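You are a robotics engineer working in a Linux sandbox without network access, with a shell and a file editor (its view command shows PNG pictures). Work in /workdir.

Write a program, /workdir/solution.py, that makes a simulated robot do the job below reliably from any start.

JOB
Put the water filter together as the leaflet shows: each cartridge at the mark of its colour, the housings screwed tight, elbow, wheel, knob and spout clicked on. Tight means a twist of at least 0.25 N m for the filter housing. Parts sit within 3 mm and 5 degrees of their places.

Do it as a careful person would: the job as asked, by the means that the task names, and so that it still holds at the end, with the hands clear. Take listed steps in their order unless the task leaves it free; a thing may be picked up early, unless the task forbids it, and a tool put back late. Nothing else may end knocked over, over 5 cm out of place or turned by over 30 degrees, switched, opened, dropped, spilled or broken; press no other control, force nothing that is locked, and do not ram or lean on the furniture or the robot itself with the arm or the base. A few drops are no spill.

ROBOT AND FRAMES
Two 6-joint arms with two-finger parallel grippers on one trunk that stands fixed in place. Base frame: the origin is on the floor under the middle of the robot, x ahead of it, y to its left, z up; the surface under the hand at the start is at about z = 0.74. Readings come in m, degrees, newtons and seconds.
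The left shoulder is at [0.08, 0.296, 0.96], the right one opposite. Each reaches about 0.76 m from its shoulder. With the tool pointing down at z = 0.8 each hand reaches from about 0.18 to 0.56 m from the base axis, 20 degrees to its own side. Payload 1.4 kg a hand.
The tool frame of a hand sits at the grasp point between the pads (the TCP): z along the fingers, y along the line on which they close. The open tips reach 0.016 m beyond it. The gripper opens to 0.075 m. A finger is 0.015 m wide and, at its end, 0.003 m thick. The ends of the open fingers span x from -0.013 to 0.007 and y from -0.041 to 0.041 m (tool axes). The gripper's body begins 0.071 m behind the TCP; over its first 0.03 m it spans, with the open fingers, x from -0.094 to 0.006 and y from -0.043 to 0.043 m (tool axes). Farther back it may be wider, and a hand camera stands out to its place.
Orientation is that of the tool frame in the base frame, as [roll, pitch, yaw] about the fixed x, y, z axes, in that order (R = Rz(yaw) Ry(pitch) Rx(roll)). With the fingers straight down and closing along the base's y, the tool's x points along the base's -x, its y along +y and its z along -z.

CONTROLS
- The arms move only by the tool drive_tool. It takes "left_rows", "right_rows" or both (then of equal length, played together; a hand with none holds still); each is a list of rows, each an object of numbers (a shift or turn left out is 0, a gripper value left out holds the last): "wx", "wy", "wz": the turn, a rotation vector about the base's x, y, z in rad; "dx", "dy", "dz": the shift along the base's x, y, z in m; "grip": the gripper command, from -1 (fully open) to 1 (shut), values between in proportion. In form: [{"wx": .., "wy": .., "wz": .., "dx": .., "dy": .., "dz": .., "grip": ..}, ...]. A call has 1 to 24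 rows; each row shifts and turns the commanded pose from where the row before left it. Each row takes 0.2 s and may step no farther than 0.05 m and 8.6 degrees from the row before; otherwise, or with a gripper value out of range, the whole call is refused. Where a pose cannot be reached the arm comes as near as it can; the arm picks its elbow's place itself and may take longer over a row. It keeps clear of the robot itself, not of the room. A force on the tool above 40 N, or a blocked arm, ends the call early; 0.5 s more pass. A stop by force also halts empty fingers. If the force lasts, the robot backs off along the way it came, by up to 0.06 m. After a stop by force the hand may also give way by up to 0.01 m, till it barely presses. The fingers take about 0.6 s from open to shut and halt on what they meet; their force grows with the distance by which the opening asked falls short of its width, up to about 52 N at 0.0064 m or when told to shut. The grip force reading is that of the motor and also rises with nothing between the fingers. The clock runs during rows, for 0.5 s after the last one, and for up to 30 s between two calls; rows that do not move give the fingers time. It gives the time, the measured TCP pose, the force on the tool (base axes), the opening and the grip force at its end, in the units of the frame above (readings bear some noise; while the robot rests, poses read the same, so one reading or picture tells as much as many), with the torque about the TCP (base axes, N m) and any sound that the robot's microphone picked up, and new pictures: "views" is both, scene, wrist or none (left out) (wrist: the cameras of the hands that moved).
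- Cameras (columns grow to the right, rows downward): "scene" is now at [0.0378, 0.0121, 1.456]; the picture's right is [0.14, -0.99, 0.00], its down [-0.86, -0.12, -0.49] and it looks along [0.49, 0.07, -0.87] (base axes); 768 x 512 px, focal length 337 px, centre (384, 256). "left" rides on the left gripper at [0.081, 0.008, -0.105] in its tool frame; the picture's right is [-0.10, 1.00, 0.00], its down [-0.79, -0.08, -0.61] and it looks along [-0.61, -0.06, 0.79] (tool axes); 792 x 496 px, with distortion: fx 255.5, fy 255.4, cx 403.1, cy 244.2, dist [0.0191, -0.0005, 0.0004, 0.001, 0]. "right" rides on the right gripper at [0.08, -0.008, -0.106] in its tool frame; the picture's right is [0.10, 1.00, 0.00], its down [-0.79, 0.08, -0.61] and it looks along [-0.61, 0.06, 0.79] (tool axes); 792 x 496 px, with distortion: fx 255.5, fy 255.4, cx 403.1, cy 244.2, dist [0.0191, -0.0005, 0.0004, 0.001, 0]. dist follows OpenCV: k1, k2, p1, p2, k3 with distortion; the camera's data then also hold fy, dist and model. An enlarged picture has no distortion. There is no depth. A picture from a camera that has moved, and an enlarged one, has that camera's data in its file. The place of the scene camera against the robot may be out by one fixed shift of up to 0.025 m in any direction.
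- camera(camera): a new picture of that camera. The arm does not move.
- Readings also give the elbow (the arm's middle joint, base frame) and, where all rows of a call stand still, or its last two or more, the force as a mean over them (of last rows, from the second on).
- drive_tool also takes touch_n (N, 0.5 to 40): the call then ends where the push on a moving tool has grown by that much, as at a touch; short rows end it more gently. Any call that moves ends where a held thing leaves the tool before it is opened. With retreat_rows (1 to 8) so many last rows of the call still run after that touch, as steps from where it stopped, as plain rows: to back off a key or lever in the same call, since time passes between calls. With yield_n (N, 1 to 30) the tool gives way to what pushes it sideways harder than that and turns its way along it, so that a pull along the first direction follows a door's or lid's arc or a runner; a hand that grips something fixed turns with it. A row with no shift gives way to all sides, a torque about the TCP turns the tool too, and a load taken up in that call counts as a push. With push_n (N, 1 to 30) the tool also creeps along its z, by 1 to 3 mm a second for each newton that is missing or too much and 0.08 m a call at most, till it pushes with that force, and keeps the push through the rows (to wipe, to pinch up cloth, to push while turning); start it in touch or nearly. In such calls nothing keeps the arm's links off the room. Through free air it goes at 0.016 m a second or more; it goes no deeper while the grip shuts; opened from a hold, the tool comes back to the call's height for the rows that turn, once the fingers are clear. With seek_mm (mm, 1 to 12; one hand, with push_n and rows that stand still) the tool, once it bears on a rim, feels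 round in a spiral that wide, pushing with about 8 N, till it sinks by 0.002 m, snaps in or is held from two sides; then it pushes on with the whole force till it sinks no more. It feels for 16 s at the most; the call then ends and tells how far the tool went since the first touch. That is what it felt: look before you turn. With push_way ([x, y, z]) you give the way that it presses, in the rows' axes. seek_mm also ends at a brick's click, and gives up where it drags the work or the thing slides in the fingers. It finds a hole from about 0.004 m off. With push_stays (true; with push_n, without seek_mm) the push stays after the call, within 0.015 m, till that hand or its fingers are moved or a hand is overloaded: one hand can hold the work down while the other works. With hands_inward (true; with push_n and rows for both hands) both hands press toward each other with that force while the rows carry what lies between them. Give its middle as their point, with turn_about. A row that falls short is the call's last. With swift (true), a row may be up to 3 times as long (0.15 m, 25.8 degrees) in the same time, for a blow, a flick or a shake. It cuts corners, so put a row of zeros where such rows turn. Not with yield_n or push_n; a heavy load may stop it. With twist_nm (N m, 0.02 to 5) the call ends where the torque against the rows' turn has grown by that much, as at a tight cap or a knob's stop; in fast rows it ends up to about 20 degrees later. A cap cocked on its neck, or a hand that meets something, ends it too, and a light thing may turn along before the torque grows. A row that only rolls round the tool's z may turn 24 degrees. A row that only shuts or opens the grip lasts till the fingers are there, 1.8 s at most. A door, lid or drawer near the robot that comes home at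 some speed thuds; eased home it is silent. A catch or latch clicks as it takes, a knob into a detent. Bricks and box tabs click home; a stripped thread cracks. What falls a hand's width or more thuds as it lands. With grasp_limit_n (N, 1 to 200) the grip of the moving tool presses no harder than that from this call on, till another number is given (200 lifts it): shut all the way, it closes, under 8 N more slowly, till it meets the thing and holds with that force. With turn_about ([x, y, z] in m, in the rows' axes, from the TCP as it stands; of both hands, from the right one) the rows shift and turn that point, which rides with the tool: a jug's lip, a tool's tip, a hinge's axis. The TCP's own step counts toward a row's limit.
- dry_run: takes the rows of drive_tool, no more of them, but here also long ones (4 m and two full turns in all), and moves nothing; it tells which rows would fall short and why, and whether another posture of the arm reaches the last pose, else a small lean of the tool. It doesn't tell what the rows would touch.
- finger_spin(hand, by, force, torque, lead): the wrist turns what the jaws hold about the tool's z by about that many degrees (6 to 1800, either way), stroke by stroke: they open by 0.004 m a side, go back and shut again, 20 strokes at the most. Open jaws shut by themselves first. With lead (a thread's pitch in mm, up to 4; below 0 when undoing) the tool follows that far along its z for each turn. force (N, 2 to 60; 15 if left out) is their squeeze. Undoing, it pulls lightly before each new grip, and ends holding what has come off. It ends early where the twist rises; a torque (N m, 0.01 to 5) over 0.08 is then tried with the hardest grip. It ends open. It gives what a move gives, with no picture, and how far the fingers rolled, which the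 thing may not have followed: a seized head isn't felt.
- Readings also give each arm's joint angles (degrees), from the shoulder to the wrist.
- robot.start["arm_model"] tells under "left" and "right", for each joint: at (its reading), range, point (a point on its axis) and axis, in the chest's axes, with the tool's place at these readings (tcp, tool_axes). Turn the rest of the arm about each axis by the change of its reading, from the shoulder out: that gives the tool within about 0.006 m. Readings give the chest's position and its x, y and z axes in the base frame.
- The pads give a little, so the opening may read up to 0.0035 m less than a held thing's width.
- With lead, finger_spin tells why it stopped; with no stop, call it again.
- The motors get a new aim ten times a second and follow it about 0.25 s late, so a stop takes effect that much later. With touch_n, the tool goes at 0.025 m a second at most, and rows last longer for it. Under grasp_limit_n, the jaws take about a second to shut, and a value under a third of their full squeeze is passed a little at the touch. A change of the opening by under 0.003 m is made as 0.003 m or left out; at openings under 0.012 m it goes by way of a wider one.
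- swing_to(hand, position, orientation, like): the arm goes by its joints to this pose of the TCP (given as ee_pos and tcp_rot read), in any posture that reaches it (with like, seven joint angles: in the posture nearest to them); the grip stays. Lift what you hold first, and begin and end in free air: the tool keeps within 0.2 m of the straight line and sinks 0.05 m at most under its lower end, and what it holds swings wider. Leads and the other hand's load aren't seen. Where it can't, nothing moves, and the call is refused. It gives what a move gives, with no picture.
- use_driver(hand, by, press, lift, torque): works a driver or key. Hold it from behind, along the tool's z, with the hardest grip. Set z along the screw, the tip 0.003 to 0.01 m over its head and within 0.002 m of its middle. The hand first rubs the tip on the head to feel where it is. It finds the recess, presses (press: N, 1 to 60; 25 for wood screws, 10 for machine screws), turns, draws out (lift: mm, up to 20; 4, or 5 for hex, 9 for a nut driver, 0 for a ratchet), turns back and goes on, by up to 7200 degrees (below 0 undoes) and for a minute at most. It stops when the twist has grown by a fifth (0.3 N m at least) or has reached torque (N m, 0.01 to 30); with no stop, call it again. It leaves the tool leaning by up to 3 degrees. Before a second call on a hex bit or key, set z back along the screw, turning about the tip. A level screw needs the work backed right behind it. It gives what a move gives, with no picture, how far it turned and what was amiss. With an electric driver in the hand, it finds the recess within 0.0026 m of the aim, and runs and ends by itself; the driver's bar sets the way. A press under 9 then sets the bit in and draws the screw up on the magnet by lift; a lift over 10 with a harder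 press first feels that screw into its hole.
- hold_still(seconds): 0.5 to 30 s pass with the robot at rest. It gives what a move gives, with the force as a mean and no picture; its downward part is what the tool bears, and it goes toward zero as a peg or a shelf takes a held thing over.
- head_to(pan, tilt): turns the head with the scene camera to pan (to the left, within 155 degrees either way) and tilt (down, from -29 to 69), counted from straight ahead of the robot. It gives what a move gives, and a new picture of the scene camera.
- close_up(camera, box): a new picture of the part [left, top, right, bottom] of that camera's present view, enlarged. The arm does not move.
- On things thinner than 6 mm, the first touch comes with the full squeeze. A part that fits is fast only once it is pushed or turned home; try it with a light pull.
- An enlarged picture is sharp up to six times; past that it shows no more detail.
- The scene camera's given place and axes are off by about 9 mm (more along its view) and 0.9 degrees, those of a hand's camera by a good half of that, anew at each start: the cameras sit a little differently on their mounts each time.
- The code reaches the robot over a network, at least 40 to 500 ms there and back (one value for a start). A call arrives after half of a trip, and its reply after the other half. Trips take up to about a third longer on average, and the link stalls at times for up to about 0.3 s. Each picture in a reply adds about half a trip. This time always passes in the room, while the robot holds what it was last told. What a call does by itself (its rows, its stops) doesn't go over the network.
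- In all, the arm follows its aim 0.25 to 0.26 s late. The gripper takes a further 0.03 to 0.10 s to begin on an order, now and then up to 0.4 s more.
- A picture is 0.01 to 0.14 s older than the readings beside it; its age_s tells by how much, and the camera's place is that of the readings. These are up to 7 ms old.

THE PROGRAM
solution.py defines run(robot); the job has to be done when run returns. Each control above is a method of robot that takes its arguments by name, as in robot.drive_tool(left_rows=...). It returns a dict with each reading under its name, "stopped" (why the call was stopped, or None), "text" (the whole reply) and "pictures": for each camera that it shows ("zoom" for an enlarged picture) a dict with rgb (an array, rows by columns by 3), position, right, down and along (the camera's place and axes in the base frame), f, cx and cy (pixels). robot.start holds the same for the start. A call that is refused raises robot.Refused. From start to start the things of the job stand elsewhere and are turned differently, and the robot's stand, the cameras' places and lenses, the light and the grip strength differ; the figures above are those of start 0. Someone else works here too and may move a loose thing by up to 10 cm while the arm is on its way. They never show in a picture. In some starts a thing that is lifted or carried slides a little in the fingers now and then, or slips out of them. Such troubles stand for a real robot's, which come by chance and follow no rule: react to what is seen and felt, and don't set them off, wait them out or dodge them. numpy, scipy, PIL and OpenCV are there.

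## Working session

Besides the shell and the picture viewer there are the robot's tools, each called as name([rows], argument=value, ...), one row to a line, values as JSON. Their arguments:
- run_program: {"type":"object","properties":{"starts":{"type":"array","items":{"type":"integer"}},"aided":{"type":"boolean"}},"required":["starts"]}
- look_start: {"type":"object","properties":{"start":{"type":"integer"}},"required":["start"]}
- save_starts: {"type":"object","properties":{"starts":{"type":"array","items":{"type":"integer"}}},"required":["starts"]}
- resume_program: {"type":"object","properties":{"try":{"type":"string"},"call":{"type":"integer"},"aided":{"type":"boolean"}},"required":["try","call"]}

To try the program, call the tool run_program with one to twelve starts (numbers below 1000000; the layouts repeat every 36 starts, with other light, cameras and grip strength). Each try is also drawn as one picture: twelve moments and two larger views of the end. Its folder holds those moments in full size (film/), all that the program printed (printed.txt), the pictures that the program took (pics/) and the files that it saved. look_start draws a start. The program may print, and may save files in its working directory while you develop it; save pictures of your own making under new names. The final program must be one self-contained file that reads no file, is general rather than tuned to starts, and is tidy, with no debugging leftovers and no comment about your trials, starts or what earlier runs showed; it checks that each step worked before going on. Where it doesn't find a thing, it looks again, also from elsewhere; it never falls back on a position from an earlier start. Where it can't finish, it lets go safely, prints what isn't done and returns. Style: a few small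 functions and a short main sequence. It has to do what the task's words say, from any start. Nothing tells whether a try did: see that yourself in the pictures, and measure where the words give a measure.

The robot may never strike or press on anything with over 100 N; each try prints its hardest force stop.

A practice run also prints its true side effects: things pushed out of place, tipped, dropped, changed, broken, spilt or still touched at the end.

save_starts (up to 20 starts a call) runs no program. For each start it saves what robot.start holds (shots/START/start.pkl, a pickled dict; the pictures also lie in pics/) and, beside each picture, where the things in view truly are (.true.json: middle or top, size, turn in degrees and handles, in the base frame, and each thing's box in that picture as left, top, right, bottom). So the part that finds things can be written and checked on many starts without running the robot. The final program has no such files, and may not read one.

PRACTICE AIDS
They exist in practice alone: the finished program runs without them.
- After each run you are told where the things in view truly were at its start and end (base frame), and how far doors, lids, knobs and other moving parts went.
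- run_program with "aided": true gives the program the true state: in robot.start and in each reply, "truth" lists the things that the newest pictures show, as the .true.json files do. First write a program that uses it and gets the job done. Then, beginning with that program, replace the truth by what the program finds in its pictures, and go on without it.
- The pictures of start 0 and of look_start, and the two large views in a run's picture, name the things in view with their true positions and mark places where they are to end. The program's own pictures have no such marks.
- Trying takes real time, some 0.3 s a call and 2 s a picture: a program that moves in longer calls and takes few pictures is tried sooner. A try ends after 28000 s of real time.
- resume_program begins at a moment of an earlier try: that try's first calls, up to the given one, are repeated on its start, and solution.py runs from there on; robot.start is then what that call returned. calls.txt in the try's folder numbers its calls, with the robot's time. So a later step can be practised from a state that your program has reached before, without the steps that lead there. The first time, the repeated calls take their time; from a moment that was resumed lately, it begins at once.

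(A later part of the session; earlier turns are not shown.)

```bash
cd /workdir && cat mk.sh && wc -l src/*.py exp/*.py && cat src/geom.py src/vision.py
```

```text
#!/bin/bash
# mk.sh [exp file]: dev build
cd /workdir; cat src/{geom,vision,parts,arm,survey,plan,job}.py $1 exp/devhooks.py > solution.py; python -m py_compile solution.py; date
  173 src/arm.py
  164 src/geom.py
   41 src/job.py
  191 src/parts.py
   80 src/plan.py
  164 src/survey.py
  331 src/vision.py
   56 exp/devhooks.py
   49 exp/e1.py
   45 exp/e2.py
   53 exp/e3.py
   17 exp/e4.py
   13 exp/e5.py
   27 exp/e6.py
    8 exp/e7.py
   30 exp/rob0.py
 1442 total
import copy
import math
from functools import partial

import cv2
import numpy as np
from scipy.optimize import least_squares
from scipy.spatial import ConvexHull
from scipy.spatial.transform import Rotation

# ---------------------------------------------------------------- geometry (most of it also takes stacks)

UP = np.array([0.0, 0.0, 1.0])
MM, DEG = 0.001, math.pi / 180
TABLE = 0.74
inv = np.linalg.inv


def norm(v):
    return np.linalg.norm(v, axis=-1)


def unit(v):
    v = np.asarray(v, float)
    return v / (norm(v)[..., None] + 1e-12)


def about(axis, angle):
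    angle, i, j = np.asarray(angle, float), (axis + 1) % 3, (axis + 2) % 3
    R = np.zeros(angle.shape + (3, 3))
    R[..., axis, axis] = 1
    R[..., i, i] = R[..., j, j] = np.cos(angle)
    R[..., j, i], R[..., i, j] = np.sin(angle), -np.sin(angle)
    return R


rx, ry, rz = (partial(about, axis) for axis in range(3))


def rot(w):
    return cv2.Rodrigues(np.asarray(w, float))[0]


def rotvec(R):
    return Rotation.from_matrix(R).as_rotvec()


def pose(R=np.eye(3), p=(0, 0, 0)):
    p = np.asarray(p, float)
    T = np.zeros(np.broadcast_shapes(R.shape[:-2], p.shape[:-1]) + (4, 4))
    T[..., :3, :3], T[..., :3, 3], T[..., 3, 3] = R, p, 1
    return T


def shift(x, y, z):
    """A shift given in mm."""
    return pose(p=np.array([x, y, z]) * MM)


def raised(T, height):
    return pose(p=UP * height) @ T


def apply(T, points):
    points = np.asarray(points, float)
    return points @ T[..., :3, :3].swapaxes(-1, -2) + (T[..., :3, 3] if points.ndim == 1 else T[..., None, :3, 3])


def nudged(T, step, pivot):
    """T shifted by step[:3] and turned by step[3:] about the pivot."""
    R = rot(step[3:])
    return pose(R, pivot + step[:3] - R @ pivot) @ T


def step_between(A, B, pivot):
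    """The step with which nudged() takes A to B."""
    D = B @ inv(A)
    moved = np.einsum("...ij,...j->...i", D[..., :3, :3], pivot) + D[..., :3, 3]
    return np.concatenate([moved - pivot, rotvec(D[..., :3, :3])], -1)


def wrap(a):
    return (a + math.pi) % (2 * math.pi) - math.pi


def bearing(v):
    return np.arctan2(v[..., 1], v[..., 0])


def angle_between(a, b):
    return math.atan2(norm(np.cross(a, b)), np.dot(a, b))


def turn_onto(a, b):
    """The shortest rotation that takes direction a to direction b."""
    return rot(unit(np.cross(a, b) + 1e-9) * angle_between(a, b))


def circle(count):
    return np.arange(count) * 2 * math.pi / count


def tool_axes(heading, lean=0.0):
    """Fingers down and closing level, their tips leaning towards the heading, away from the camera."""
    return rz(heading) @ ry(-np.asarray(lean)) @ np.diag([-1.0, 1.0, -1.0])


# ---------------------------------------------------------------- arm kinematics

SIDE = {"left": 1, "right": -1}
FOOT = {hand: np.array([0.06, 0.3 * side, 0.96]) for hand, side in SIDE.items()}
UPPER, FORE, FORE_BEND = 0.264, math.hypot(0.245, 0.06), math.atan2(0.06, 0.245)
WRIST, HAND = 0.074, np.array([0.044, 0.0, 0.1663])
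TOOL0 = np.array([[0.0, 0, 1], [0, 1, 0], [-1, 0, 0]])
Q_LOW = np.radians([-140, -88, 2, -88, -88, -118])
Q_HIGH = np.radians([140, 118, 175, 88, 88, 118])


def forward(hand, q):
    """The tool's pose, and a point and the axis of each joint."""
    q = np.moveaxis(q, -1, 0)
    A = rz(q[0])
    shoulder = FOOT[hand] + 0.02 * A[..., 0]
    elbow = shoulder + UPPER * (A @ ry(q[1]))[..., 2]
    B = A @ ry(q[1] + q[2] - math.pi / 2)
    wrist = elbow + B @ [0.245, 0, 0.06]
    C = B @ ry(q[3])
    cross = wrist + WRIST * C[..., 0]
    R = C @ rz(q[4]) @ rx(q[5]) @ TOOL0
    points = np.stack([shoulder - 0.02 * A[..., 0], shoulder, elbow, wrist, cross, cross], -2)
    axes = np.stack([A[..., 2], A[..., 1], A[..., 1], A[..., 1], C[..., 2], R[..., 2]], -2)
    return pose(R, cross + R @ HAND), points, axes


def inverse(hand, T):
    """Joint angles for a tool pose, elbow up; beyond the arm's length the elbow comes out straight."""
    R = T[..., :3, :3]
    w = T[..., :3, 3] - R @ HAND - FOOT[hand]
    heading = bearing(w)
    M = rz(-heading) @ R @ TOOL0.T
    pitch = np.arctan2(-M[..., 2, 0], M[..., 0, 0])
    r = norm(w[..., :2]) - 0.02 - WRIST * np.cos(pitch)
    z = w[..., 2] + WRIST * np.sin(pitch)
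    bend = np.arccos(((r * r + z * z - UPPER ** 2 - FORE ** 2) / (2 * UPPER * FORE)).clip(-1, 1))
    shoulder = np.arctan2(r, z) - np.arctan2(FORE * np.sin(bend), UPPER + FORE * np.cos(bend))
    elbow = bend + FORE_BEND
    return np.stack([heading, shoulder, elbow, wrap(pitch - shoulder - elbow + math.pi / 2),
                     np.arcsin(M[..., 1, 0].clip(-1, 1)), np.arctan2(-M[..., 1, 2], M[..., 1, 1])], -1)


def margin(q):
    """How far (rad) the nearest joint is from its stop, or the elbow from straight."""
    return np.minimum(np.minimum(q - Q_LOW, Q_HIGH - q).min(-1), (q[..., 2] - FORE_BEND) * 0.5 - 0.12)


def torques(hand, q, force, point):
    """The joint torques that exert a force at a point of the tool."""
    T, points, axes = forward(hand, q)
    return (np.cross(apply(T, point)[..., None, :] - points, force) * axes).sum(-1)


def pose_of(reading, hand):
    R = Rotation.from_euler("xyz", reading[hand + "_tcp_rot"], degrees=True).as_matrix()
    return pose(R, reading[hand + "_ee_pos"])


# ---------------------------------------------------------------- shapes

# An edge's cue is the mix of log colours that is higher on the thing's side of it; ANY takes every contrast.
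ANY, LIGHT, DARK, RED, GREEN, BLUE, YELLOW = range(7)
CUES = np.array([[0, 0, 0], [0.6, 0.3, 0.1], [-0.33, -0.34, -0.33], [1, -1, 0], [-0.6, 1.2, -0.6],
                 [-1, 0, 1], [1, 0, -1]], np.float32)


class Tube:
    """A solid or hollow cylinder along the z of its frame, sized in mm."""

    def __init__(self, z0, z1, outer, inner=0.0, at=np.eye(4)):
        self.back, (self.z0, self.z1, self.outer, self.inner) = inv(at), np.array([z0, z1, outer, inner]) * MM
        heights = np.linspace(self.z0, self.z1, 2 + int((z1 - z0) / 20))
        rim = rz(circle(12 if outer > 10 else 6))[..., 0] * self.outer
        self.corners = apply(at, np.vstack([rim + z * UP for z in heights]))

    def hides(self, points, eye):
        p = apply(self.back, points)
        d = apply(self.back, eye) - p
        dz = np.where(np.abs(d[:, 2]) < 1e-9, 1e-9, d[:, 2])
        t = np.sort([(self.z0 + 0.3 * MM - p[:, 2]) / dz, (self.z1 - 0.3 * MM - p[:, 2]) / dz], axis=0).clip(0, 1)
        a, b, c = (d[:, :2] ** 2).sum(1) + 1e-12, (p[:, :2] * d[:, :2]).sum(1), (p[:, :2] ** 2).sum(1)

        def within(r):
            root = np.sqrt(np.maximum(b * b - a * (c - r * r), 0))
            return np.maximum(np.minimum((root - b) / a, t[1]) - np.maximum((-root - b) / a, t[0]), 0)

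        hollow = within(self.inner + 0.3 * MM) if self.inner else 0
        return within(self.outer - 0.3 * MM) - hollow > 1e-5

    def distance(self, points):
        p = apply(self.back, points)
        a = np.hypot(p[:, 0], p[:, 1]) - self.outer
        b = np.maximum(self.z0 - p[:, 2], p[:, 2] - self.z1)
        return np.hypot(np.maximum(a, 0), np.maximum(b, 0)) + np.minimum(np.maximum(a, b), 0)


class Block:
    """The convex hull of some points given in mm."""

    def __init__(self, corners):
        self.corners = np.array(corners, float) * MM
        self.planes = np.unique(ConvexHull(self.corners).equations.round(6), axis=0)

    def hides(self, points, eye):
        start = points @ self.planes[:, :3].T + self.planes[:, 3]
        rate = self.planes[:, :3] @ eye + self.planes[:, 3] - start
        t = -start / np.where(np.abs(rate) < 1e-12, 1e-12, rate)
        return np.where(rate < 0, t, 0).max(1) + 1e-4 < np.where(rate >= 0, t, 1).min(1).clip(max=1)

    def distance(self, points):
        return (points @ self.planes[:, :3].T + self.planes[:, 3]).max(1)


def lattice(xs, ys, zs):
    return np.stack(np.meshgrid(xs, ys, zs), -1).reshape(-1, 3)


def box(xs, ys, zs):
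    return Block(lattice(xs, ys, zs))


class Shape:
    """The edges that a thing shows, and the solids that hide other edges or stand in a hand's way."""

    def __init__(self, *solids):
        self.rims, self.walls, self.lines, self.solids = [], [], [], list(solids)

    def lathe(self, profile, cue, at=np.eye(4), creases=(), skip=()):
        """A turned surface. Its profile (radius, height in mm) runs upwards on the outside."""
        p = np.array(profile, float) * MM
        normals = unit(np.diff(p, axis=0)[:, ::-1] * [1, -1])
        for i, n in enumerate(normals):
            if n[0] > 0.5 and norm(p[i + 1] - p[i]) > 2.5 * MM:
                self.walls.append((at, p[i], p[i + 1], n, cue))
            if i and i not in skip:
                self.rims.append((at, p[i], normals[i - 1], n, cue, dict(creases).get(i)))
        return self

    def band(self, radius, height, side, cue):
        """A change of colour round a cylinder; the cue's colour lies above it (side 1) or below (-1)."""
        self.rims.append((np.eye(4), np.array([radius, height]) * MM, np.array([1, side * 1e-3]), np.array([1.0, 0]), None, cue))
        return self

    def line(self, a, b, out, cue, faces=None, rounding=0.0):
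        """A straight edge; with two face normals it shows only as an outline."""
        self.lines.append((np.array(a) * MM, np.array(b) * MM, unit(out), cue, faces, rounding * MM))
        return self

    def frame(self, middle, half, inset, cue, side=None, rounding=0.0):
        """The sides of a level rectangle; with side 1 or -1 they are the top or bottom edges of a slab."""
        for out in rz(circle(4))[..., 0]:
            way = np.cross(UP, out)
            at, way = middle + out * (np.abs(out[:2]) @ half), way * (np.abs(way[:2]) @ half - inset)
            self.line(at - way, at + way, out + UP * (side or 0), cue, side and (out, UP * side), rounding)
        return self

    def corners(self):
        return np.vstack([solid.corners for solid in self.solids])

    def edges(self, eye, pitch):
        """Points about `pitch` (rad) apart on the edges seen from the eye: place, tangent, outward, cue."""
        found = [np.zeros((0, 10))]

        def add(at, p, tangent, out, cue):
            rows = np.empty((len(p), 10))
            rows[:, :3], rows[:, 9] = apply(at, p), cue
            rows[:, 3:6], rows[:, 6:9] = tangent @ at[:3, :3].T, out @ at[:3, :3].T
            found.append(rows)

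        def spread(a, b, e):
            n = int(min(60, max(2, norm(unit(a - e) - unit(b - e)) / pitch)))
            return a + (b - a) * ((np.arange(n) + 0.7) / (n + 0.4))[:, None]

        for at, (r, z), n0, n1, cue, crease in self.rims:
            e = apply(inv(at), eye)
            radial = rz(circle(int(min(90, max(10, 5.5 * r / norm(e - z * UP) / pitch)))))[..., 0]
            p, tangent = radial * r + z * UP, radial[:, [1, 0, 2]] * [-1, 1, 0]
            sight = unit(e - p)
            f0, f1 = [(sight * radial).sum(1) * n[0] + sight[:, 2] * n[1] for n in (n0, n1)]
            if n0[0] * n1[1] - n0[1] * n1[0] > 0:
                k = f0 * f1 < 0
                add(at, p[k], tangent[k], radial[k] * (n0 + n1)[0] + UP * (n0 + n1)[1], cue)
            if crease is not None:
                k = np.minimum(f0, f1) > 0.1
                add(at, p[k], tangent[k], radial[k] * (n1 - n0)[0] + UP * (n1 - n0)[1], crease)
        for at, (r0, z0), (r1, z1), n, cue in self.walls:
            e = apply(inv(at), eye)
            c = (n[0] * r0 - n[1] * (e[2] - z0)) / (n[0] * math.hypot(e[0], e[1]) + 1e-9)
            for t in (bearing(e) + math.acos(c), bearing(e) - math.acos(c)) if abs(c) < 1 else ():
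                radial = np.array([math.cos(t), math.sin(t), 0])
                a, b = radial * r0 + z0 * UP, radial * r1 + z1 * UP
                add(at, spread(a, b, e), unit(b - a), radial, cue)
        for a, b, out, cue, faces, rounding in self.lines:
            if faces is None or (faces[0] @ (eye - a)) * (faces[1] @ (eye - a)) < 0:
                n = unit(np.cross(b - a, eye - a)) if rounding else out
                add(np.eye(4), spread(a, b, eye) + n * np.sign(n @ out) * rounding, unit(b - a), out, cue)
        return np.vstack(found)


def hidden(bodies, points, eye):
    """Which points the bodies, a shape and its pose each, hide from the eye."""
    mask = np.zeros(len(points), bool)
    for shape, T in bodies:
        back = inv(T)
        p, e = apply(back, points), apply(back, eye)
        for solid in shape.solids:
            mask |= solid.hides(p, e)
    return mask


def gaps(bodies, points, reach=0.07):
    """The distance of each point from the nearest body, up to the reach."""
    flat = points.reshape(-1, 3)
    gap = np.full(len(flat), reach)
    for shape, T in bodies:
        corners = apply(T, shape.corners())
        near = np.flatnonzero(((flat > corners.min(0) - reach) & (flat < corners.max(0) + reach)).all(1))
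        if len(near):
            p = apply(inv(T), flat[near])
            gap[near] = np.min([gap[near]] + [solid.distance(p) for solid in shape.solids], 0)
    return gap.reshape(points.shape[:-1])


# ---------------------------------------------------------------- fitting shapes to pictures


def camera_pose(picture):
    R = np.array([picture["right"], picture["down"], picture["along"]]).T
    return pose(Rotation.from_matrix(R).as_matrix(), picture["position"])


class Lens:
    """A camera at a pose."""

    def __init__(self, picture, T):
        self.T, self.eye = T, T[:3, 3]
        self.f = np.array([picture["f"], picture.get("fy", picture["f"])])
        self.centre = np.array([picture["cx"], picture["cy"]]) - 0.5
        self.dist = picture.get("dist", [0] * 4)[:4]
        self.size = np.array(picture["rgb"].shape[1::-1])

    def pixels(self, points):
        p = (np.asarray(points) - self.eye) @ self.T[:3, :3]
        x, y = np.moveaxis(p[..., :2] / np.maximum(p[..., 2:], 1e-4), -1, 0).clip(-3, 3)
        k1, k2, p1, p2 = self.dist
        r = x * x + y * y
        k = 1 + k1 * r + k2 * r * r
        return np.stack([x * k + 2 * p1 * x * y + p2 * (r + 2 * x * x),
                         y * k + p1 * (r + 2 * y * y) + 2 * p2 * x * y], -1) * self.f + self.centre

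    def shows(self, points, border=4):
        uv = self.pixels(points)
        return ((uv > border) & (uv < self.size - 1 - border)).all(-1)


class View(Lens):
    """A picture, and the bodies that hid things when it was taken."""

    def __init__(self, picture, T, screens=()):
        super().__init__(picture, T)
        self.picture, self.rgb, self.screens = picture, picture["rgb"], list(screens)
        self.log = np.log(cv2.GaussianBlur(self.rgb.astype(np.float32), (0, 0), 0.9) + 12)

    def behind(self, bodies):
        view = copy.copy(self)
        view.screens = self.screens + bodies
        return view


def sample(image, uv):
    uv = np.asarray(uv, np.float32)
    return cv2.remap(image, uv[..., 0], uv[..., 1], cv2.INTER_LINEAR, borderMode=cv2.BORDER_REPLICATE)


class Trace:
    """The visible edge points of a shape in a view, and how they move when the shape does."""

    def __init__(self, view, shape, X, pivot, gap=6):
        e = shape.edges(apply(inv(X), view.eye), gap / view.f[0])
        p = apply(X, e[:, :3])
        keep = view.shows(p)
        keep[keep] = ~hidden([(shape, X)] + view.screens, p[keep], view.eye)
        e, p = e[keep], p[keep]
        self.view, self.points, self.cue, self.uv = view, p, e[:, 9].astype(int), view.pixels(p)
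        slope = np.stack([view.pixels(p + d) - self.uv for d in np.eye(3) * 1e-5], -1) / 1e-5
        along, out = [np.einsum("nij,nj->ni", slope, e[:, k:k + 3] @ X[:3, :3].T) for k in (3, 6)]
        normal = unit(along[:, ::-1] * [1, -1])
        self.normal = normal * np.where((normal * out).sum(1) < 0, -1, 1)[:, None]
        self.motion = np.concatenate([slope, np.cross((p - pivot)[:, None], slope)], -1)
        self.J = np.einsum("ni,nij->nj", self.normal, self.motion)

    def match(self, reach):
        """For each point the offset (px) of the best edge along its normal, and how clear that edge is."""
        n = len(self.uv)
        if n == 0:
            return np.zeros(0), np.zeros(0)
        s = np.arange(-math.ceil(reach) - 2, math.ceil(reach) + 2.1, 0.5)
        line = self.uv[:, None] + self.normal[:, None] * s[:, None]
        aside = self.normal[:, None, ::-1] * [1, -1]
        colours = sum(sample(self.view.log, line + aside * k) for k in (-1.5, 0, 1.5)) / 3
        step, s = colours[:, :-4] - colours[:, 4:], s[2:-2]
        strength = np.where(self.cue[:, None] == ANY, norm(step) * 0.6, np.einsum("nsc,nc->ns", step, CUES[self.cue]))
        a, b, c = strength[:, :-2], strength[:, 1:-1], strength[:, 2:]
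        clear = np.where((b >= a) & (b > c), np.maximum(b, 0) ** 2 / (b * b + 0.06 ** 2), 0)
        rank = clear * np.maximum(b, 0) ** 0.3 * np.exp(-(s[1:-1] / reach) ** 2)
        best = np.arange(n), rank.argmax(1)
        a, b, c = a[best], b[best], c[best]
        return s[1:-1][best[1]] + (0.25 * (a - c) / np.minimum(a - 2 * b + c, -1e-9)).clip(-0.5, 0.5), clear[best]


def edge_maps(view, kinds, low, high, scale):
    """For each (cue, direction in eighths of a turn) how clear such an edge is at each place of a shrunk crop."""
    crop = cv2.resize(view.log[low[1]:high[1], low[0]:high[0]], None, fx=scale, fy=scale, interpolation=cv2.INTER_AREA)
    gx, gy = [cv2.Sobel(crop, cv2.CV_32F, *d, scale=0.25) for d in ((1, 0), (0, 1))]
    maps = []
    for cue, k in kinds:
        c, s = math.cos(k * math.pi / 4), math.sin(k * math.pi / 4)
        if cue == ANY:
            across, along = [norm(g) * np.float32(0.6) for g in (gx * c + gy * s, gy * c - gx * s)]
        else:
            x, y = gx @ CUES[cue], gy @ CUES[cue]
            across, along = x * c + y * s, np.abs(y * c - x * s)
        g = np.maximum(across - along * 0.8, 0) ** 2
        maps.append(g / (g + 0.06 ** 2))
    return maps


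def search(trace, spread):
    """The step, within about three times the spread, that lays the trace best on edges."""
    rng = np.random.default_rng(0)
    pick = rng.permutation(len(trace.uv))[:220]
    uv, motion = trace.uv[pick], trace.motion[pick] @ spread
    sway = np.median(np.sqrt((motion ** 2).sum((1, 2))))
    scale = min(1.0, max(7 / sway, 70 / np.ptp(uv, axis=0).max().clip(1)))
    low = np.maximum(uv.min(0) - 3 * sway - 8, 0).astype(int)
    high = np.minimum(uv.max(0) + 3 * sway + 8, trace.view.size).astype(int)
    way = np.round(bearing(-trace.normal[pick]) * 4 / math.pi).astype(int) % 8
    kinds, which = np.unique(np.c_[trace.cue[pick], way], axis=0, return_inverse=True)
    maps = edge_maps(trace.view, kinds, low, high, scale)
    uv, motion = (uv - low + 0.5) * scale, (motion * scale).reshape(-1, 6)
    tries, noise = rng.normal(size=(2500, 6)) * 1.2, 0.45
    for width in (7, 5, 3, 3, 1):
        disc = cv2.getStructuringElement(cv2.MORPH_ELLIPSE, (width, width))
        soft = np.array([cv2.GaussianBlur(cv2.dilate(m, disc), (0, 0), 0.3 * width + 0.5) for m in maps])
        at = (uv + (tries @ motion.T).reshape(len(tries), -1, 2)).astype(np.int32)
        score = soft[which.ravel(), at[..., 1].clip(0, soft.shape[1] - 1), at[..., 0].clip(0, soft.shape[2] - 1)].mean(1)
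        best = tries[np.argsort(0.004 * (tries ** 2).sum(1) - score)[:40]]
        tries = np.vstack([best, best.repeat(30, 0) + rng.normal(size=(1200, 6)) * noise])
        noise *= 0.55
    return spread @ best[0]


def doubt(shifts, turns, axes=np.eye(3)):
    """A spread of poses: so many mm along, and degrees about, the given axes."""
    return np.kron(np.eye(2), axes) * np.r_[np.broadcast_to(shifts, 3) * MM, np.broadcast_to(turns, 3) * DEG]


class Fit:
    """The pose X of a shape that lays its edges on those in the views, near the guess within the spread.

    Its share is the part of the edge points that found an edge in the first view.
    """

    def __init__(self, shape, guess, views, pivot, spread, rough=True):
        self.X, self.pivot, self.share, self.count = guess, pivot, 0.0, 0
        self.covariance = spread @ spread.T
        prior = np.diag([0.0] * 6 + [1 / (0.1 * MM) ** 2])
        prior[:6, :6] = inv(self.covariance)
        X, step = guess, np.zeros(7)
        for reach in (8, 5, 3, 2, 2):
            traces = [Trace(view, shape, X, pivot) for view in views]
            if len(traces[0].uv) < 12:
                return
            if reach == 8 and rough:
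                X = nudged(X, search(traces[0], spread), pivot)
                continue
            offset, clear = np.concatenate([t.match(reach) for t in traces], axis=1)
            # The seventh unknown is by how much all edges lie further out than drawn.
            J = np.vstack([np.c_[t.J, t.view.f[0] / norm(t.points - t.view.eye)] for t in traces])
            away, step[:6] = np.r_[step_between(guess, X, pivot), 0], 0
            for tolerance in (0.6 * reach, 0.4 * reach, 0.3 * reach):
                weight = 0.3 * clear / (1 + ((offset - J @ step) / tolerance) ** 2) ** 2
                covariance = inv(J.T @ (J * weight[:, None]) + prior)
                step = covariance @ (J.T @ (weight * offset) - prior @ away)
            X = nudged(X, step[:6], pivot)
        self.X, self.covariance, self.count = X, covariance[:6, :6], len(traces[0].uv)
        self.share = float(np.mean(((np.abs(offset - J @ step) < 1.3) & (clear > 0.3))[:self.count]))
```

```bash
cd /workdir && cat src/parts.py src/arm.py
```

```text
# ---------------------------------------------------------------- the kit (sizes in mm, z up as mounted)

DECK = 35
NECKS = (-100, -15, 70)
# Colours are lightness, red less green and blue less green, in logs and counted from the table's.
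WHITE, BLACK, GREY, WOOD = (0.45, 0.13, -0.11), (-1.1, 0.08, -0.05), (-0.1, 0.12, -0.07), (-0.2, 0.37, -0.41)
LEAF, NAVY, SCARLET, LEMON = (-0.5, -0.41, -0.46), (-0.65, -0.14, 0.23), (-0.46, 0.75, -0.34), (-0.15, 0.33, -1.2)
UPRIGHT, INVERTED, ON_SIDE, ON_OTHER_SIDE = rx(np.radians([0, 180, 90, -90]))


class Kind:
    """A sort of thing: its shape, its colour at some dots, the ways it can lie and the ways to hold it."""

    def __init__(self, name, shape, colour, dots, lies=(UPRIGHT,), grips=(), round_=False, blanks=np.zeros((0, 3))):
        self.name, self.shape, self.colour, self.round = name, shape, np.array(colour), round_
        self.dots, self.blanks, self.corners = np.array(dots) * MM, np.array(blanks) * MM, shape.corners()
        self.middle = (self.corners.min(0) + self.corners.max(0)) / 2
        self.radius = norm(self.corners - self.middle).max()
        self.lies = [pose(R, np.r_[-(R @ self.middle)[:2], -(self.corners @ R[2]).min()]) for R in lies]
        self.grips = list(grips)

    def yaws(self, lie, count):
        return pose(rz(circle(1 if self.round and abs(lie[2, 2]) > 0.9 else count)))


class Grip:
    """A way to hold: the pads' point `pad` lies at `at`, the tool's axes are R, and the jaws close to `width`."""

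    def __init__(self, at, R, pad, width, cost=0.0, final=True):
        self.T = shift(*at) @ pose(R) @ shift(-pad[0], 0, -pad[1])
        self.width, self.opening, self.cost, self.final = width * MM, min(75, width + 18) * MM, cost, final
        self.pad = np.array([pad[0], 0, pad[1]]) * MM


def grips(at, pad, width, leans, headings=(0,), **more):
    return [Grip(at, tool_axes(h * DEG, lean * DEG), pad, width, **more) for h in headings for lean in leans]


def hoop(radius, *heights):
    return np.vstack([rz(circle(8))[..., 0] * radius + z * UP for z in heights])


def base_kind():
    shape = Shape(box((-198, 198), (-58, 58), (2, DECK - 2))).frame((0, 0, DECK - 5), (195, 55), 2, LIGHT, 1, 5)
    for x, y, r, h in [(x, 0, 5.7, 24) for x in NECKS] + [(-170, 28, 4.8, 14), (-170, -28, 2.8, 8), (160, -28, 3.8, 12)]:
        at = shift(x, y, DECK)
        shape.lathe([(0, 0), (r, 0), (r, h - 1.2), (r - 1.2, h), (0, h)], DARK, at).solids.append(Tube(0, h - 1, r, at=at))
    for x in NECKS:
        at = shift(x, 0, DECK)
        shape.lathe([(23, 16), (20.3, 16), (20.3, 0)], LIGHT, at, {1: LIGHT}).solids.append(Tube(-2, 16, 23, 20.3, at))
        shape.frame((x, -46, DECK + 0.2), (17, 7), 1, DARK)
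    at = shift(160, 30, DECK)
    shape.lathe([(12, 0), (12, 22), (8, 22), (7, 21)], ANY, at, {1: ANY, 2: ANY}).solids.append(Tube(-2, 22, 12, at=at))
    dots = np.r_[lattice((-190, -140, -57, 28, 120, 188), (-48, 0, 48), DECK)]
    blanks = np.r_[lattice((-222, 222), (-40, 0, 40), DECK), lattice((-150, -50, 50, 150), (-90, 90), DECK / 2)]
    return Kind("base", shape, WHITE, dots, blanks=blanks)


def leaflet_kind():
    def on_sheet(xs, heights):
        return lattice(xs, 0, heights) @ rx(30 * DEG)

    shape = Shape(Block(np.r_[lattice((-212, 212), (1, 200), 0), on_sheet((-212, 212), 300) + (0, 1, 0)]))
    shape.line((-200, 0, 0), (200, 0, 0), -UP, LIGHT)
    for side in (-1, 1):
        shape.line(*on_sheet(210 * side, (10, 150)), (side, 0, 0), LIGHT)
    dots = np.r_[on_sheet(np.linspace(-200, 200, 9), 9), on_sheet((-200, 200), (45, 90, 130))]
    blanks = np.r_[lattice(np.linspace(-200, 200, 7), -16, 0), on_sheet((-226, 226), (10, 50, 90))]
    return Kind("leaflet", shape, WHITE, dots, blanks=blanks)


def rest_kind():
    shape = Shape(box((-135, 135), (-22, 22), (0, 4)), box((-132, 132), (-15, 15), (0, 13.5)))
    shape.frame((0, 0, 4), (135, 22), 3, YELLOW, 1).frame((0, 0, 0), (135, 22), 3, YELLOW, -1)
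    return Kind("seal rest", shape, WOOD, lattice((-128, -90, -45, 0, 45, 90, 128), (-11, 0, 11), 14),
                blanks=lattice((-148, 148), (-15, 15), 5))


def block_kind():
    shape = Shape(Tube(0, 33, 40)).lathe([(0, 0), (40, 0), (40, 33), (0, 33)], YELLOW, creases={2: ANY})
    return Kind("spout block", shape, WOOD, np.r_[hoop(33, 33), hoop(40, 15)], round_=True)


def ring_kind():
    shape = Shape(Tube(0, 3, 29, 24.5)).lathe([(24.5, 3), (24.5, 0), (29, 0), (29, 3), (24.5, 3), (24.5, 0)], RED)
    ways = grips((0, 0, 1.5), (2.5, 12.5), 58, range(0, 61, 10))
    return Kind("ring", shape, SCARLET, hoop(26.7, 3), grips=ways, round_=True)


def cartridge_kind(name, colour, cue):
    profile = [(6, 10), (6, 2), (8, 0), (18.5, 0), (18.5, 6), (17.9, 6), (17.9, 84), (18.5, 84), (18.5, 90), (8, 90), (6, 88), (6, 80)]
    shape = Shape(Tube(0, 90, 18, 8)).lathe(profile, cue, creases={1: ANY, 10: LIGHT}, skip=(4, 5, 6, 7))
    ways = grips((0, 0, 68), (-3, 0), 36, range(-60, 76, 15))
    return Kind(name, shape, colour, np.r_[hoop(18, 10, 45, 80), hoop(13, 0, 90)], (UPRIGHT, ON_SIDE), ways, True)


def housing_kind():
    shape = Shape(Tube(0, 99, 28, 24), Tube(95, 99, 28), Tube(99, 119, 18.5))
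    shape.lathe([(26.8, 2), (26.8, 0), (29, 0), (29, 16), (28.3, 16)], BLUE, skip=(3,)).band(29, 16, -1, BLUE)
    shape.lathe([(28.3, 16), (28.3, 94.6)], ANY).band(28, 94.6, 1, BLUE)
    shape.lathe([(28, 94.6), (28, 98), (26, 100), (18.7, 100), (18.7, 118), (16.8, 120), (0, 120)], BLUE)
    ways = grips((0, 0, 76), (-3, 0), 56.5, range(-90, 91, 15))
    return Kind("housing", shape, NAVY, np.r_[hoop(28, 8, 97), hoop(18.5, 110), hoop(10, 120)], (UPRIGHT, ON_SIDE, INVERTED), ways, True)


def dial_kind(name, colour, cue, r, h, pads):
    shape = Shape(Tube(0, h - 0.5, r)).lathe([(0, 0), (r, 0), (r, h - 1.4), (r - 1.2, h), (0, h)], cue, creases={3: ANY})
    ways = [way for z, pad, cost in pads for way in grips((0, 0, z), pad, 2 * r, range(-60, 91, 10), cost=cost)]
    return Kind(name, shape, colour, np.r_[hoop(0.7 * r, 0, h), hoop(r, h / 2)], (UPRIGHT, INVERTED, ON_SIDE), ways, True)


def elbow_kind():
    at = shift(0, 0, 25) @ pose(ry(math.pi / 2))
    shape = Shape(Tube(0, 33, 9.5, 6.4), Tube(12, 33, 9.5), Tube(0, 20, 8, at=at), Tube(20, 24, 6.4, at=at))
    shape.lathe([(5.1, 10), (5.1, 1.4), (6.4, 0), (9.5, 0), (9.5, 32.2), (7.7, 34), (0, 34)], ANY, creases={1: ANY, 3: ANY})
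    shape.lathe([(8, 6), (8, 20), (6.4, 20), (6.4, 24), (3.4, 24), (3.4, 22)], ANY, at, {4: LIGHT})
    ways = grips((7.25, 0, 25), (0, 8), 33.5, range(-90, 91, 15), (90, -90))
    ways += grips((2, 0, 24), (-2, 4), 19, range(-60, 61, 15), (0, 180))
    dots = np.r_[hoop(9.5, 4, 17, 30), apply(at, hoop(8, 12, 19) * MM) / MM]
    return Kind("elbow", shape, GREY, dots, (ON_SIDE, ON_OTHER_SIDE, UPRIGHT), ways)


def spout_kind():
    shape = Shape(Tube(0, 40, 6), Tube(40, 66, 9), Tube(66, 126, 4))
    shape.lathe([(0, 0), (6, 0), (6, 40), (9, 40), (9, 66), (4, 70), (4, 126)], ANY, skip=(5,))
    arch = [np.array([40 - 40 * math.cos(a), 0, 126 + 40 * math.sin(a)]) for a in np.radians(range(0, 181, 30))]
    arch.append(np.array([80, 0, 110]))
    for a, b in zip(arch, arch[1:]):
        at = pose(turn_onto(UP, b - a), a * MM)
        shape.lathe([(4, 0), (4, norm(b - a))], ANY, at).solids.append(Tube(0, norm(b - a), 4, at=at))
    shape.lathe([(0, 0), (4, 0), (4, 2)], ANY, shift(*arch[-1]))
    ways = grips((0, 0, 54), (-3, 3), 18, range(30, 76, 15), range(0, 360, 15))
    return Kind("spout", shape, GREY, np.r_[hoop(9, 50, 60), hoop(4, 85, 110), arch + lattice(0, 4.5, 0), arch - lattice(0, 4.5, 0)], (ON_SIDE, ON_OTHER_SIDE), ways)


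BASE, LEAFLET, REST, BLOCK = base_kind(), leaflet_kind(), rest_kind(), block_kind()
RING, HOUSING, ELBOW, SPOUT = ring_kind(), housing_kind(), elbow_kind(), spout_kind()
CARTRIDGES = [cartridge_kind("white cartridge", WHITE, ANY), cartridge_kind("black cartridge", BLACK, DARK),
              cartridge_kind("green cartridge", LEAF, GREEN)]
WHEEL = dial_kind("wheel", LEMON, YELLOW, 13.7, 13, [(8, (2, 12), 0)])
KNOB = dial_kind("knob", BLACK, DARK, 14.7, 22, [(13, (0, 8), 0), (15, (1, 10), 0.3)])


def finger_shape(width):
    """The fingers' edges as the hand's camera sees them, in the tool's frame."""
    shape = Shape()
    for side in (1, -1):
        back = [(6.2, side * (width / 2 + t), z) for z, t in zip((9, 2, -8, -16, -26, -36, -46), (3.7, 5.1, 6.6, 9.1, 13.4, 17.6, 21.8))]
        face = [(x, side * (width / 2 - 0.8 - x * 0.058), z) for x, z in ((-2, 13.2), (-6, 11.9), (-11, 7.8), (-17, 3.7), (-25, -5.2), (-35, -16.9))]
        for chain, out in ((back, side), (face, -side)):
            for a, b in zip(chain, chain[1:]):
                shape.line(a, b, (0, out, 0), DARK)
        shape.line((6.2, side * (width / 2 + 0.4), 15.2), (6.2, side * (width / 2 + 2), 15.2), (1, 0, 1), DARK)
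    return shape


# A finger in sections from tip to root: z, the x where it ends on its far side, and its thickness.
FINGER = [(16, 0, 3), (9, -11, 4), (-8, -28, 7), (-28, -46, 14.5), (-48, -62, 23)]
PALM = Shape(box((-85, -3), (-43, 43), (-85, -65)), box((-92, -73), (-18, 18), (-115, -85)),
             Tube(-195, -85, 29, at=shift(-44, 0, 0)), box((-20, 80), (-14, 14), (-130, -112)))


def jaws_shape(width):
    shape = Shape()
    for side in (1, -1):
        rings = [[(x, side * (width / 2 + y), z) for x, y in ((6.5, -0.5), (6.5, t + 0.5), (far, -0.5), (far, t * 0.7))]
                 for z, far, t in FINGER]
        shape.solids += [Block(a + b) for a, b in zip(rings, rings[1:])]
        shape.solids.append(box((-94, 6), (side * width / 2, side * (width / 2 + 32)), (-65, -48)))
    return shape


def hand_probes():
    """Balls that wrap the hand: place, side of the finger that each rides on, and radius."""
    balls = []
    for side in (1, -1):
        for z in (16, 12, 6, -1, -8, -18, -28, -38, -48):
            far, t = [np.interp(-z, *np.array(FINGER)[:, [0, k]].T * [[-1], [1]]) for k in (1, 2)]
            for x in np.linspace(6.2, far, 2 + int(-far / 14)):
                balls += [(x, side * y, z, side, max(0, -z * 0.04)) for y in (0, t * (1 - 0.3 * (6.2 - x) / (6.2 - far)))]
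        balls += [(x, side * y, -57, side, 11) for x in np.linspace(-85, -3, 6) for y in (7, 23)]
    balls += [(x, y, -75, 0, 13) for x in np.linspace(-79, -12, 5) for y in np.linspace(-33, 33, 5)]
    balls += [(-44, 0, z, 0, 33) for z in (-110, -140, -170)] + [(-80, 0, -100, 0, 23)]
    balls += [(x, 0, -121, 0, 15) for x in (0, 20, 40, 60)] + [(90, y, -117, 0, 21) for y in (-7, 7)]
    balls = np.array(balls, float)
    return balls[:, :3] * MM, balls[:, 3], balls[:, 4] * MM


PROBES, PROBE_SIDES, PROBE_RADII = hand_probes()


# ---------------------------------------------------------------- the arms and cameras

ROW_KEYS = ("dx", "dy", "dz", "wx", "wy", "wz")
OPEN = 0.075
STIFFNESS = np.array([80.0, 80, 80, 10, 10, 10])
# What an arm's model may be out by: joint zeros, sag, the foot's pose and the camera's pose.
ARM_DOUBT = np.r_[np.array([1, 1.2, 1.2, 3.5, 3.5, 3.5]) * DEG, np.array([0.15, 0.2, 1, 1.2]) * DEG,
                  [15 * MM] * 3, [0.7 * DEG] * 3, [5 * MM] * 3, [0.5 * DEG] * 3]


class Setback(Exception):
    """A step has gone wrong, and may be tried again."""


class Eye:
    """A camera; its pose is known once the robot has been calibrated."""

    def __init__(self, cell, name):
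        self.cell, self.name, self.picture = cell, name, cell.robot.start["pictures"][name]

    def lens(self):
        return Lens(self.picture, self.camera())

    def whole(self):
        return View(self.cell.robot.camera(camera=self.name)["pictures"][self.name], self.camera(), self.screens())

    def zoom(self, points, border, detail=0.3 * MM):
        """An enlarged view of the points and a border round them, with no finer pixels there than `detail`."""
        lens = self.lens()
        uv = lens.pixels(np.vstack([points + border * way for way in (*lens.T[:3, :2].T, *-lens.T[:3, :2].T)])).clip(0, lens.size)
        finest = detail * lens.f[0] / norm(np.mean(points, 0) - lens.eye)
        size = lens.size * np.clip(max(finest, (np.ptp(uv, axis=0) / lens.size).max()), 1 / 6, 1)
        low = ((uv.min(0) + uv.max(0) - size) / 2).clip(0, lens.size - size)
        if size[0] > 0.85 * lens.size[0]:
            return self.whole()
        reply = self.cell.robot.close_up(camera=self.name, box=[int(v) for v in (*low, *(low + size))])
        return View(reply["pictures"]["zoom"], lens.T, self.screens())

    def screens(self):
        return [body for arm in self.cell.arms for body in arm.bodies()]


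class Head(Eye):
    def __init__(self, cell):
        super().__init__(cell, "scene")
        self.mount, self.level_known = np.eye(4), False

    def turn(self, pan, tilt):
        self.picture = self.cell.robot.head_to(pan=pan, tilt=tilt)["pictures"]["scene"]

    def camera(self):
        return camera_pose(self.picture) @ self.mount

    def level(self, X):
        """Corrects the camera's pose so that X, as seen by it, stands level on the table; gives X corrected."""
        C = self.camera()
        fix = nudged(np.eye(4), np.r_[0, 0, 0, rotvec(turn_onto(X[:3, 2], UP))], C[:3, 3])
        fix = raised(fix, TABLE - (fix @ X)[2, 3])
        self.mount, self.level_known = self.mount @ inv(C) @ fix @ C, True
        return fix @ X


class Arm(Eye):
    """An arm with its hand and camera. Joint angles are those read; poses are the true ones."""

    def __init__(self, cell, hand):
        super().__init__(cell, hand)
        self.errors, self.sightings, self.held = np.zeros(len(ARM_DOUBT)), [], None
        self.note(cell.robot.start)
        self.aim = self.q
        self.mount = inv(pose_of(cell.robot.start, hand)) @ camera_pose(self.picture)

    def note(self, reply):
        self.q = inverse(self.name, pose_of(reply, self.name))
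        self.width, self.reply = reply[self.name + "_gripper_width"], reply

    def sag(self, q, errors):
        weight = torques(self.name, q, -10 * UP, [-0.044, 0, -0.11])
        return errors[:6] + weight * np.r_[0, errors[6:10], 0]

    def foot(self, errors):
        return nudged(np.eye(4), errors[10:16], FOOT[self.name])

    def tool(self, q=None, errors=None):
        q, errors = self.q if q is None else q, self.errors if errors is None else errors
        return self.foot(errors) @ forward(self.name, q + self.sag(q, errors))[0]

    def camera(self, q=None, errors=None):
        errors = self.errors if errors is None else errors
        return self.tool(q, errors) @ nudged(self.mount, errors[16:], self.mount[:3, 3])

    def joints(self, T):
        true = inverse(self.name, inv(self.foot(self.errors)) @ T)
        return true - self.sag(true - self.sag(true, self.errors), self.errors)

    def links(self, q):
        """The elbow, wrist and cross joints."""
        return apply(self.foot(self.errors), forward(self.name, q + self.errors[:6])[1][..., 2:5, :])

    def balls(self, q, opening):
        """Balls that wrap the hand, the wrist and the forearm: places and radii."""
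        hand = apply(self.tool(q), PROBES + np.outer(PROBE_SIDES, [0, opening / 2, 0]))
        mix = np.array([(0.8, 0.2, 0), (0.6, 0.4, 0), (0.4, 0.6, 0), (0.2, 0.8, 0), (0, 1, 0), (0, 0.5, 0.5), (0, 0, 1)])
        return np.concatenate([hand, mix @ self.links(q)], -2), np.r_[PROBE_RADII, [0.055] * 7]

    def bodies(self):
        T, (elbow, wrist, cross) = self.tool(), self.links(self.q)
        limbs = [Tube(-30, norm(b - a) / MM + 30, r, at=pose(turn_onto(UP, b - a), a))
                 for a, b, r in ((FOOT[self.name], elbow, 60), (elbow, wrist, 50), (wrist, cross, 45))]
        return [(jaws_shape(self.width / MM), T), (PALM, T), (Shape(*limbs), np.eye(4))]

    def sight(self, fit, X, camera, floor, fingers=False):
        """Refines the arm's model by a fit of a thing whose pose X is known."""
        whiten = inv(np.linalg.cholesky(fit.covariance + floor @ floor.T))
        self.sightings.append((self.q, X @ inv(fit.X) @ camera, fit.pivot, whiten, fingers))
        q, seen, pivot, whiten, fingers = map(np.array, zip(*self.sightings))

        def misfit(x):
            errors = x * ARM_DOUBT
            frame = np.where(fingers[:, None, None], inv(self.tool(q, errors)), np.eye(4))
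            steps = step_between(seen, frame @ self.camera(q, errors), pivot)
            return np.r_[x, np.einsum("nij,nj->ni", whiten, steps).ravel()]

        self.errors = least_squares(misfit, self.errors / ARM_DOUBT, ftol=1e-4).x * ARM_DOUBT

    def drive(self, path, free=True, grip=None, **options):
        """Plays joint angles as rows. In free air, the next rows make up for most of what these fell short."""
        for first in range(0, len(path), 24):
            T = forward(self.name, np.vstack([self.aim, path[first:first + 24]]))[0]
            rows = [dict(zip(ROW_KEYS, map(float, step))) for step in step_between(T[:-1], T[1:], T[:-1, :3, 3])]
            if grip is not None:
                rows[0]["grip"] = float(1 - 2 * grip / OPEN)
            reply = self.cell.robot.drive_tool(**{self.name + "_rows": rows}, **options)
            for arm in self.cell.arms:
                arm.note(reply)
            self.aim = self.q if reply["stopped"] else path[first:first + 24][-1]
            if reply["stopped"]:
                raise Setback(f"the {self.name} arm was stopped: {reply['stopped']}")
        if free:
            self.aim = self.aim + 0.6 * (self.q - self.aim)

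    def follow(self, path, pace=1.0, **options):
        """Goes smoothly through a dense path of joint angles; pace 1 is the fastest."""
        path = path + np.outer(np.linspace(1, 0, len(path)), self.aim - path[0])
        T = forward(self.name, path)[0]
        step = step_between(T[:-1], T[1:], T[:-1, :3, 3])
        effort = np.max([norm(step[:, :3]) / 0.045, norm(step[:, 3:]) / 0.135, np.abs(np.diff(path, axis=0)).max(1) / 0.18], 0)
        gone = np.r_[0, np.cumsum(effort / pace + 1e-9)]
        t = np.linspace(0, 1, 2 + int(1.35 * gone[-1]))[1:]
        t = gone[-1] * (t + 0.65 * t * (1 - t) * (2 * t - 1))
        self.drive(np.array([np.interp(t, gone, column) for column in path.T]).T, **options)

    def line(self, A, B, count=12):
        step = step_between(A, B, A[:3, 3])
        return self.joints(np.array([nudged(A, step * t, A[:3, 3]) for t in np.linspace(0, 1, count)]))

    def glide(self, T, pace=0.25, **options):
        path = self.line(self.tool(), T)
        if margin(path).min() < -0.03:
            raise Setback(f"the {self.name} arm cannot reach there")
        self.follow(path, pace, **options)

    def settle(self, T, point, within=0.8 * MM, tries=5):
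        """Brings a point of the tool to where it is at pose T; the joints' friction leaves a new error each time."""
        for _ in range(tries):
            if norm(apply(self.tool(), point) - apply(T, point)) < within:
                break
            self.glide(T)

    def jaws(self, opening, force=200):
        self.drive(self.aim[None], False, opening, grasp_limit_n=force)
```

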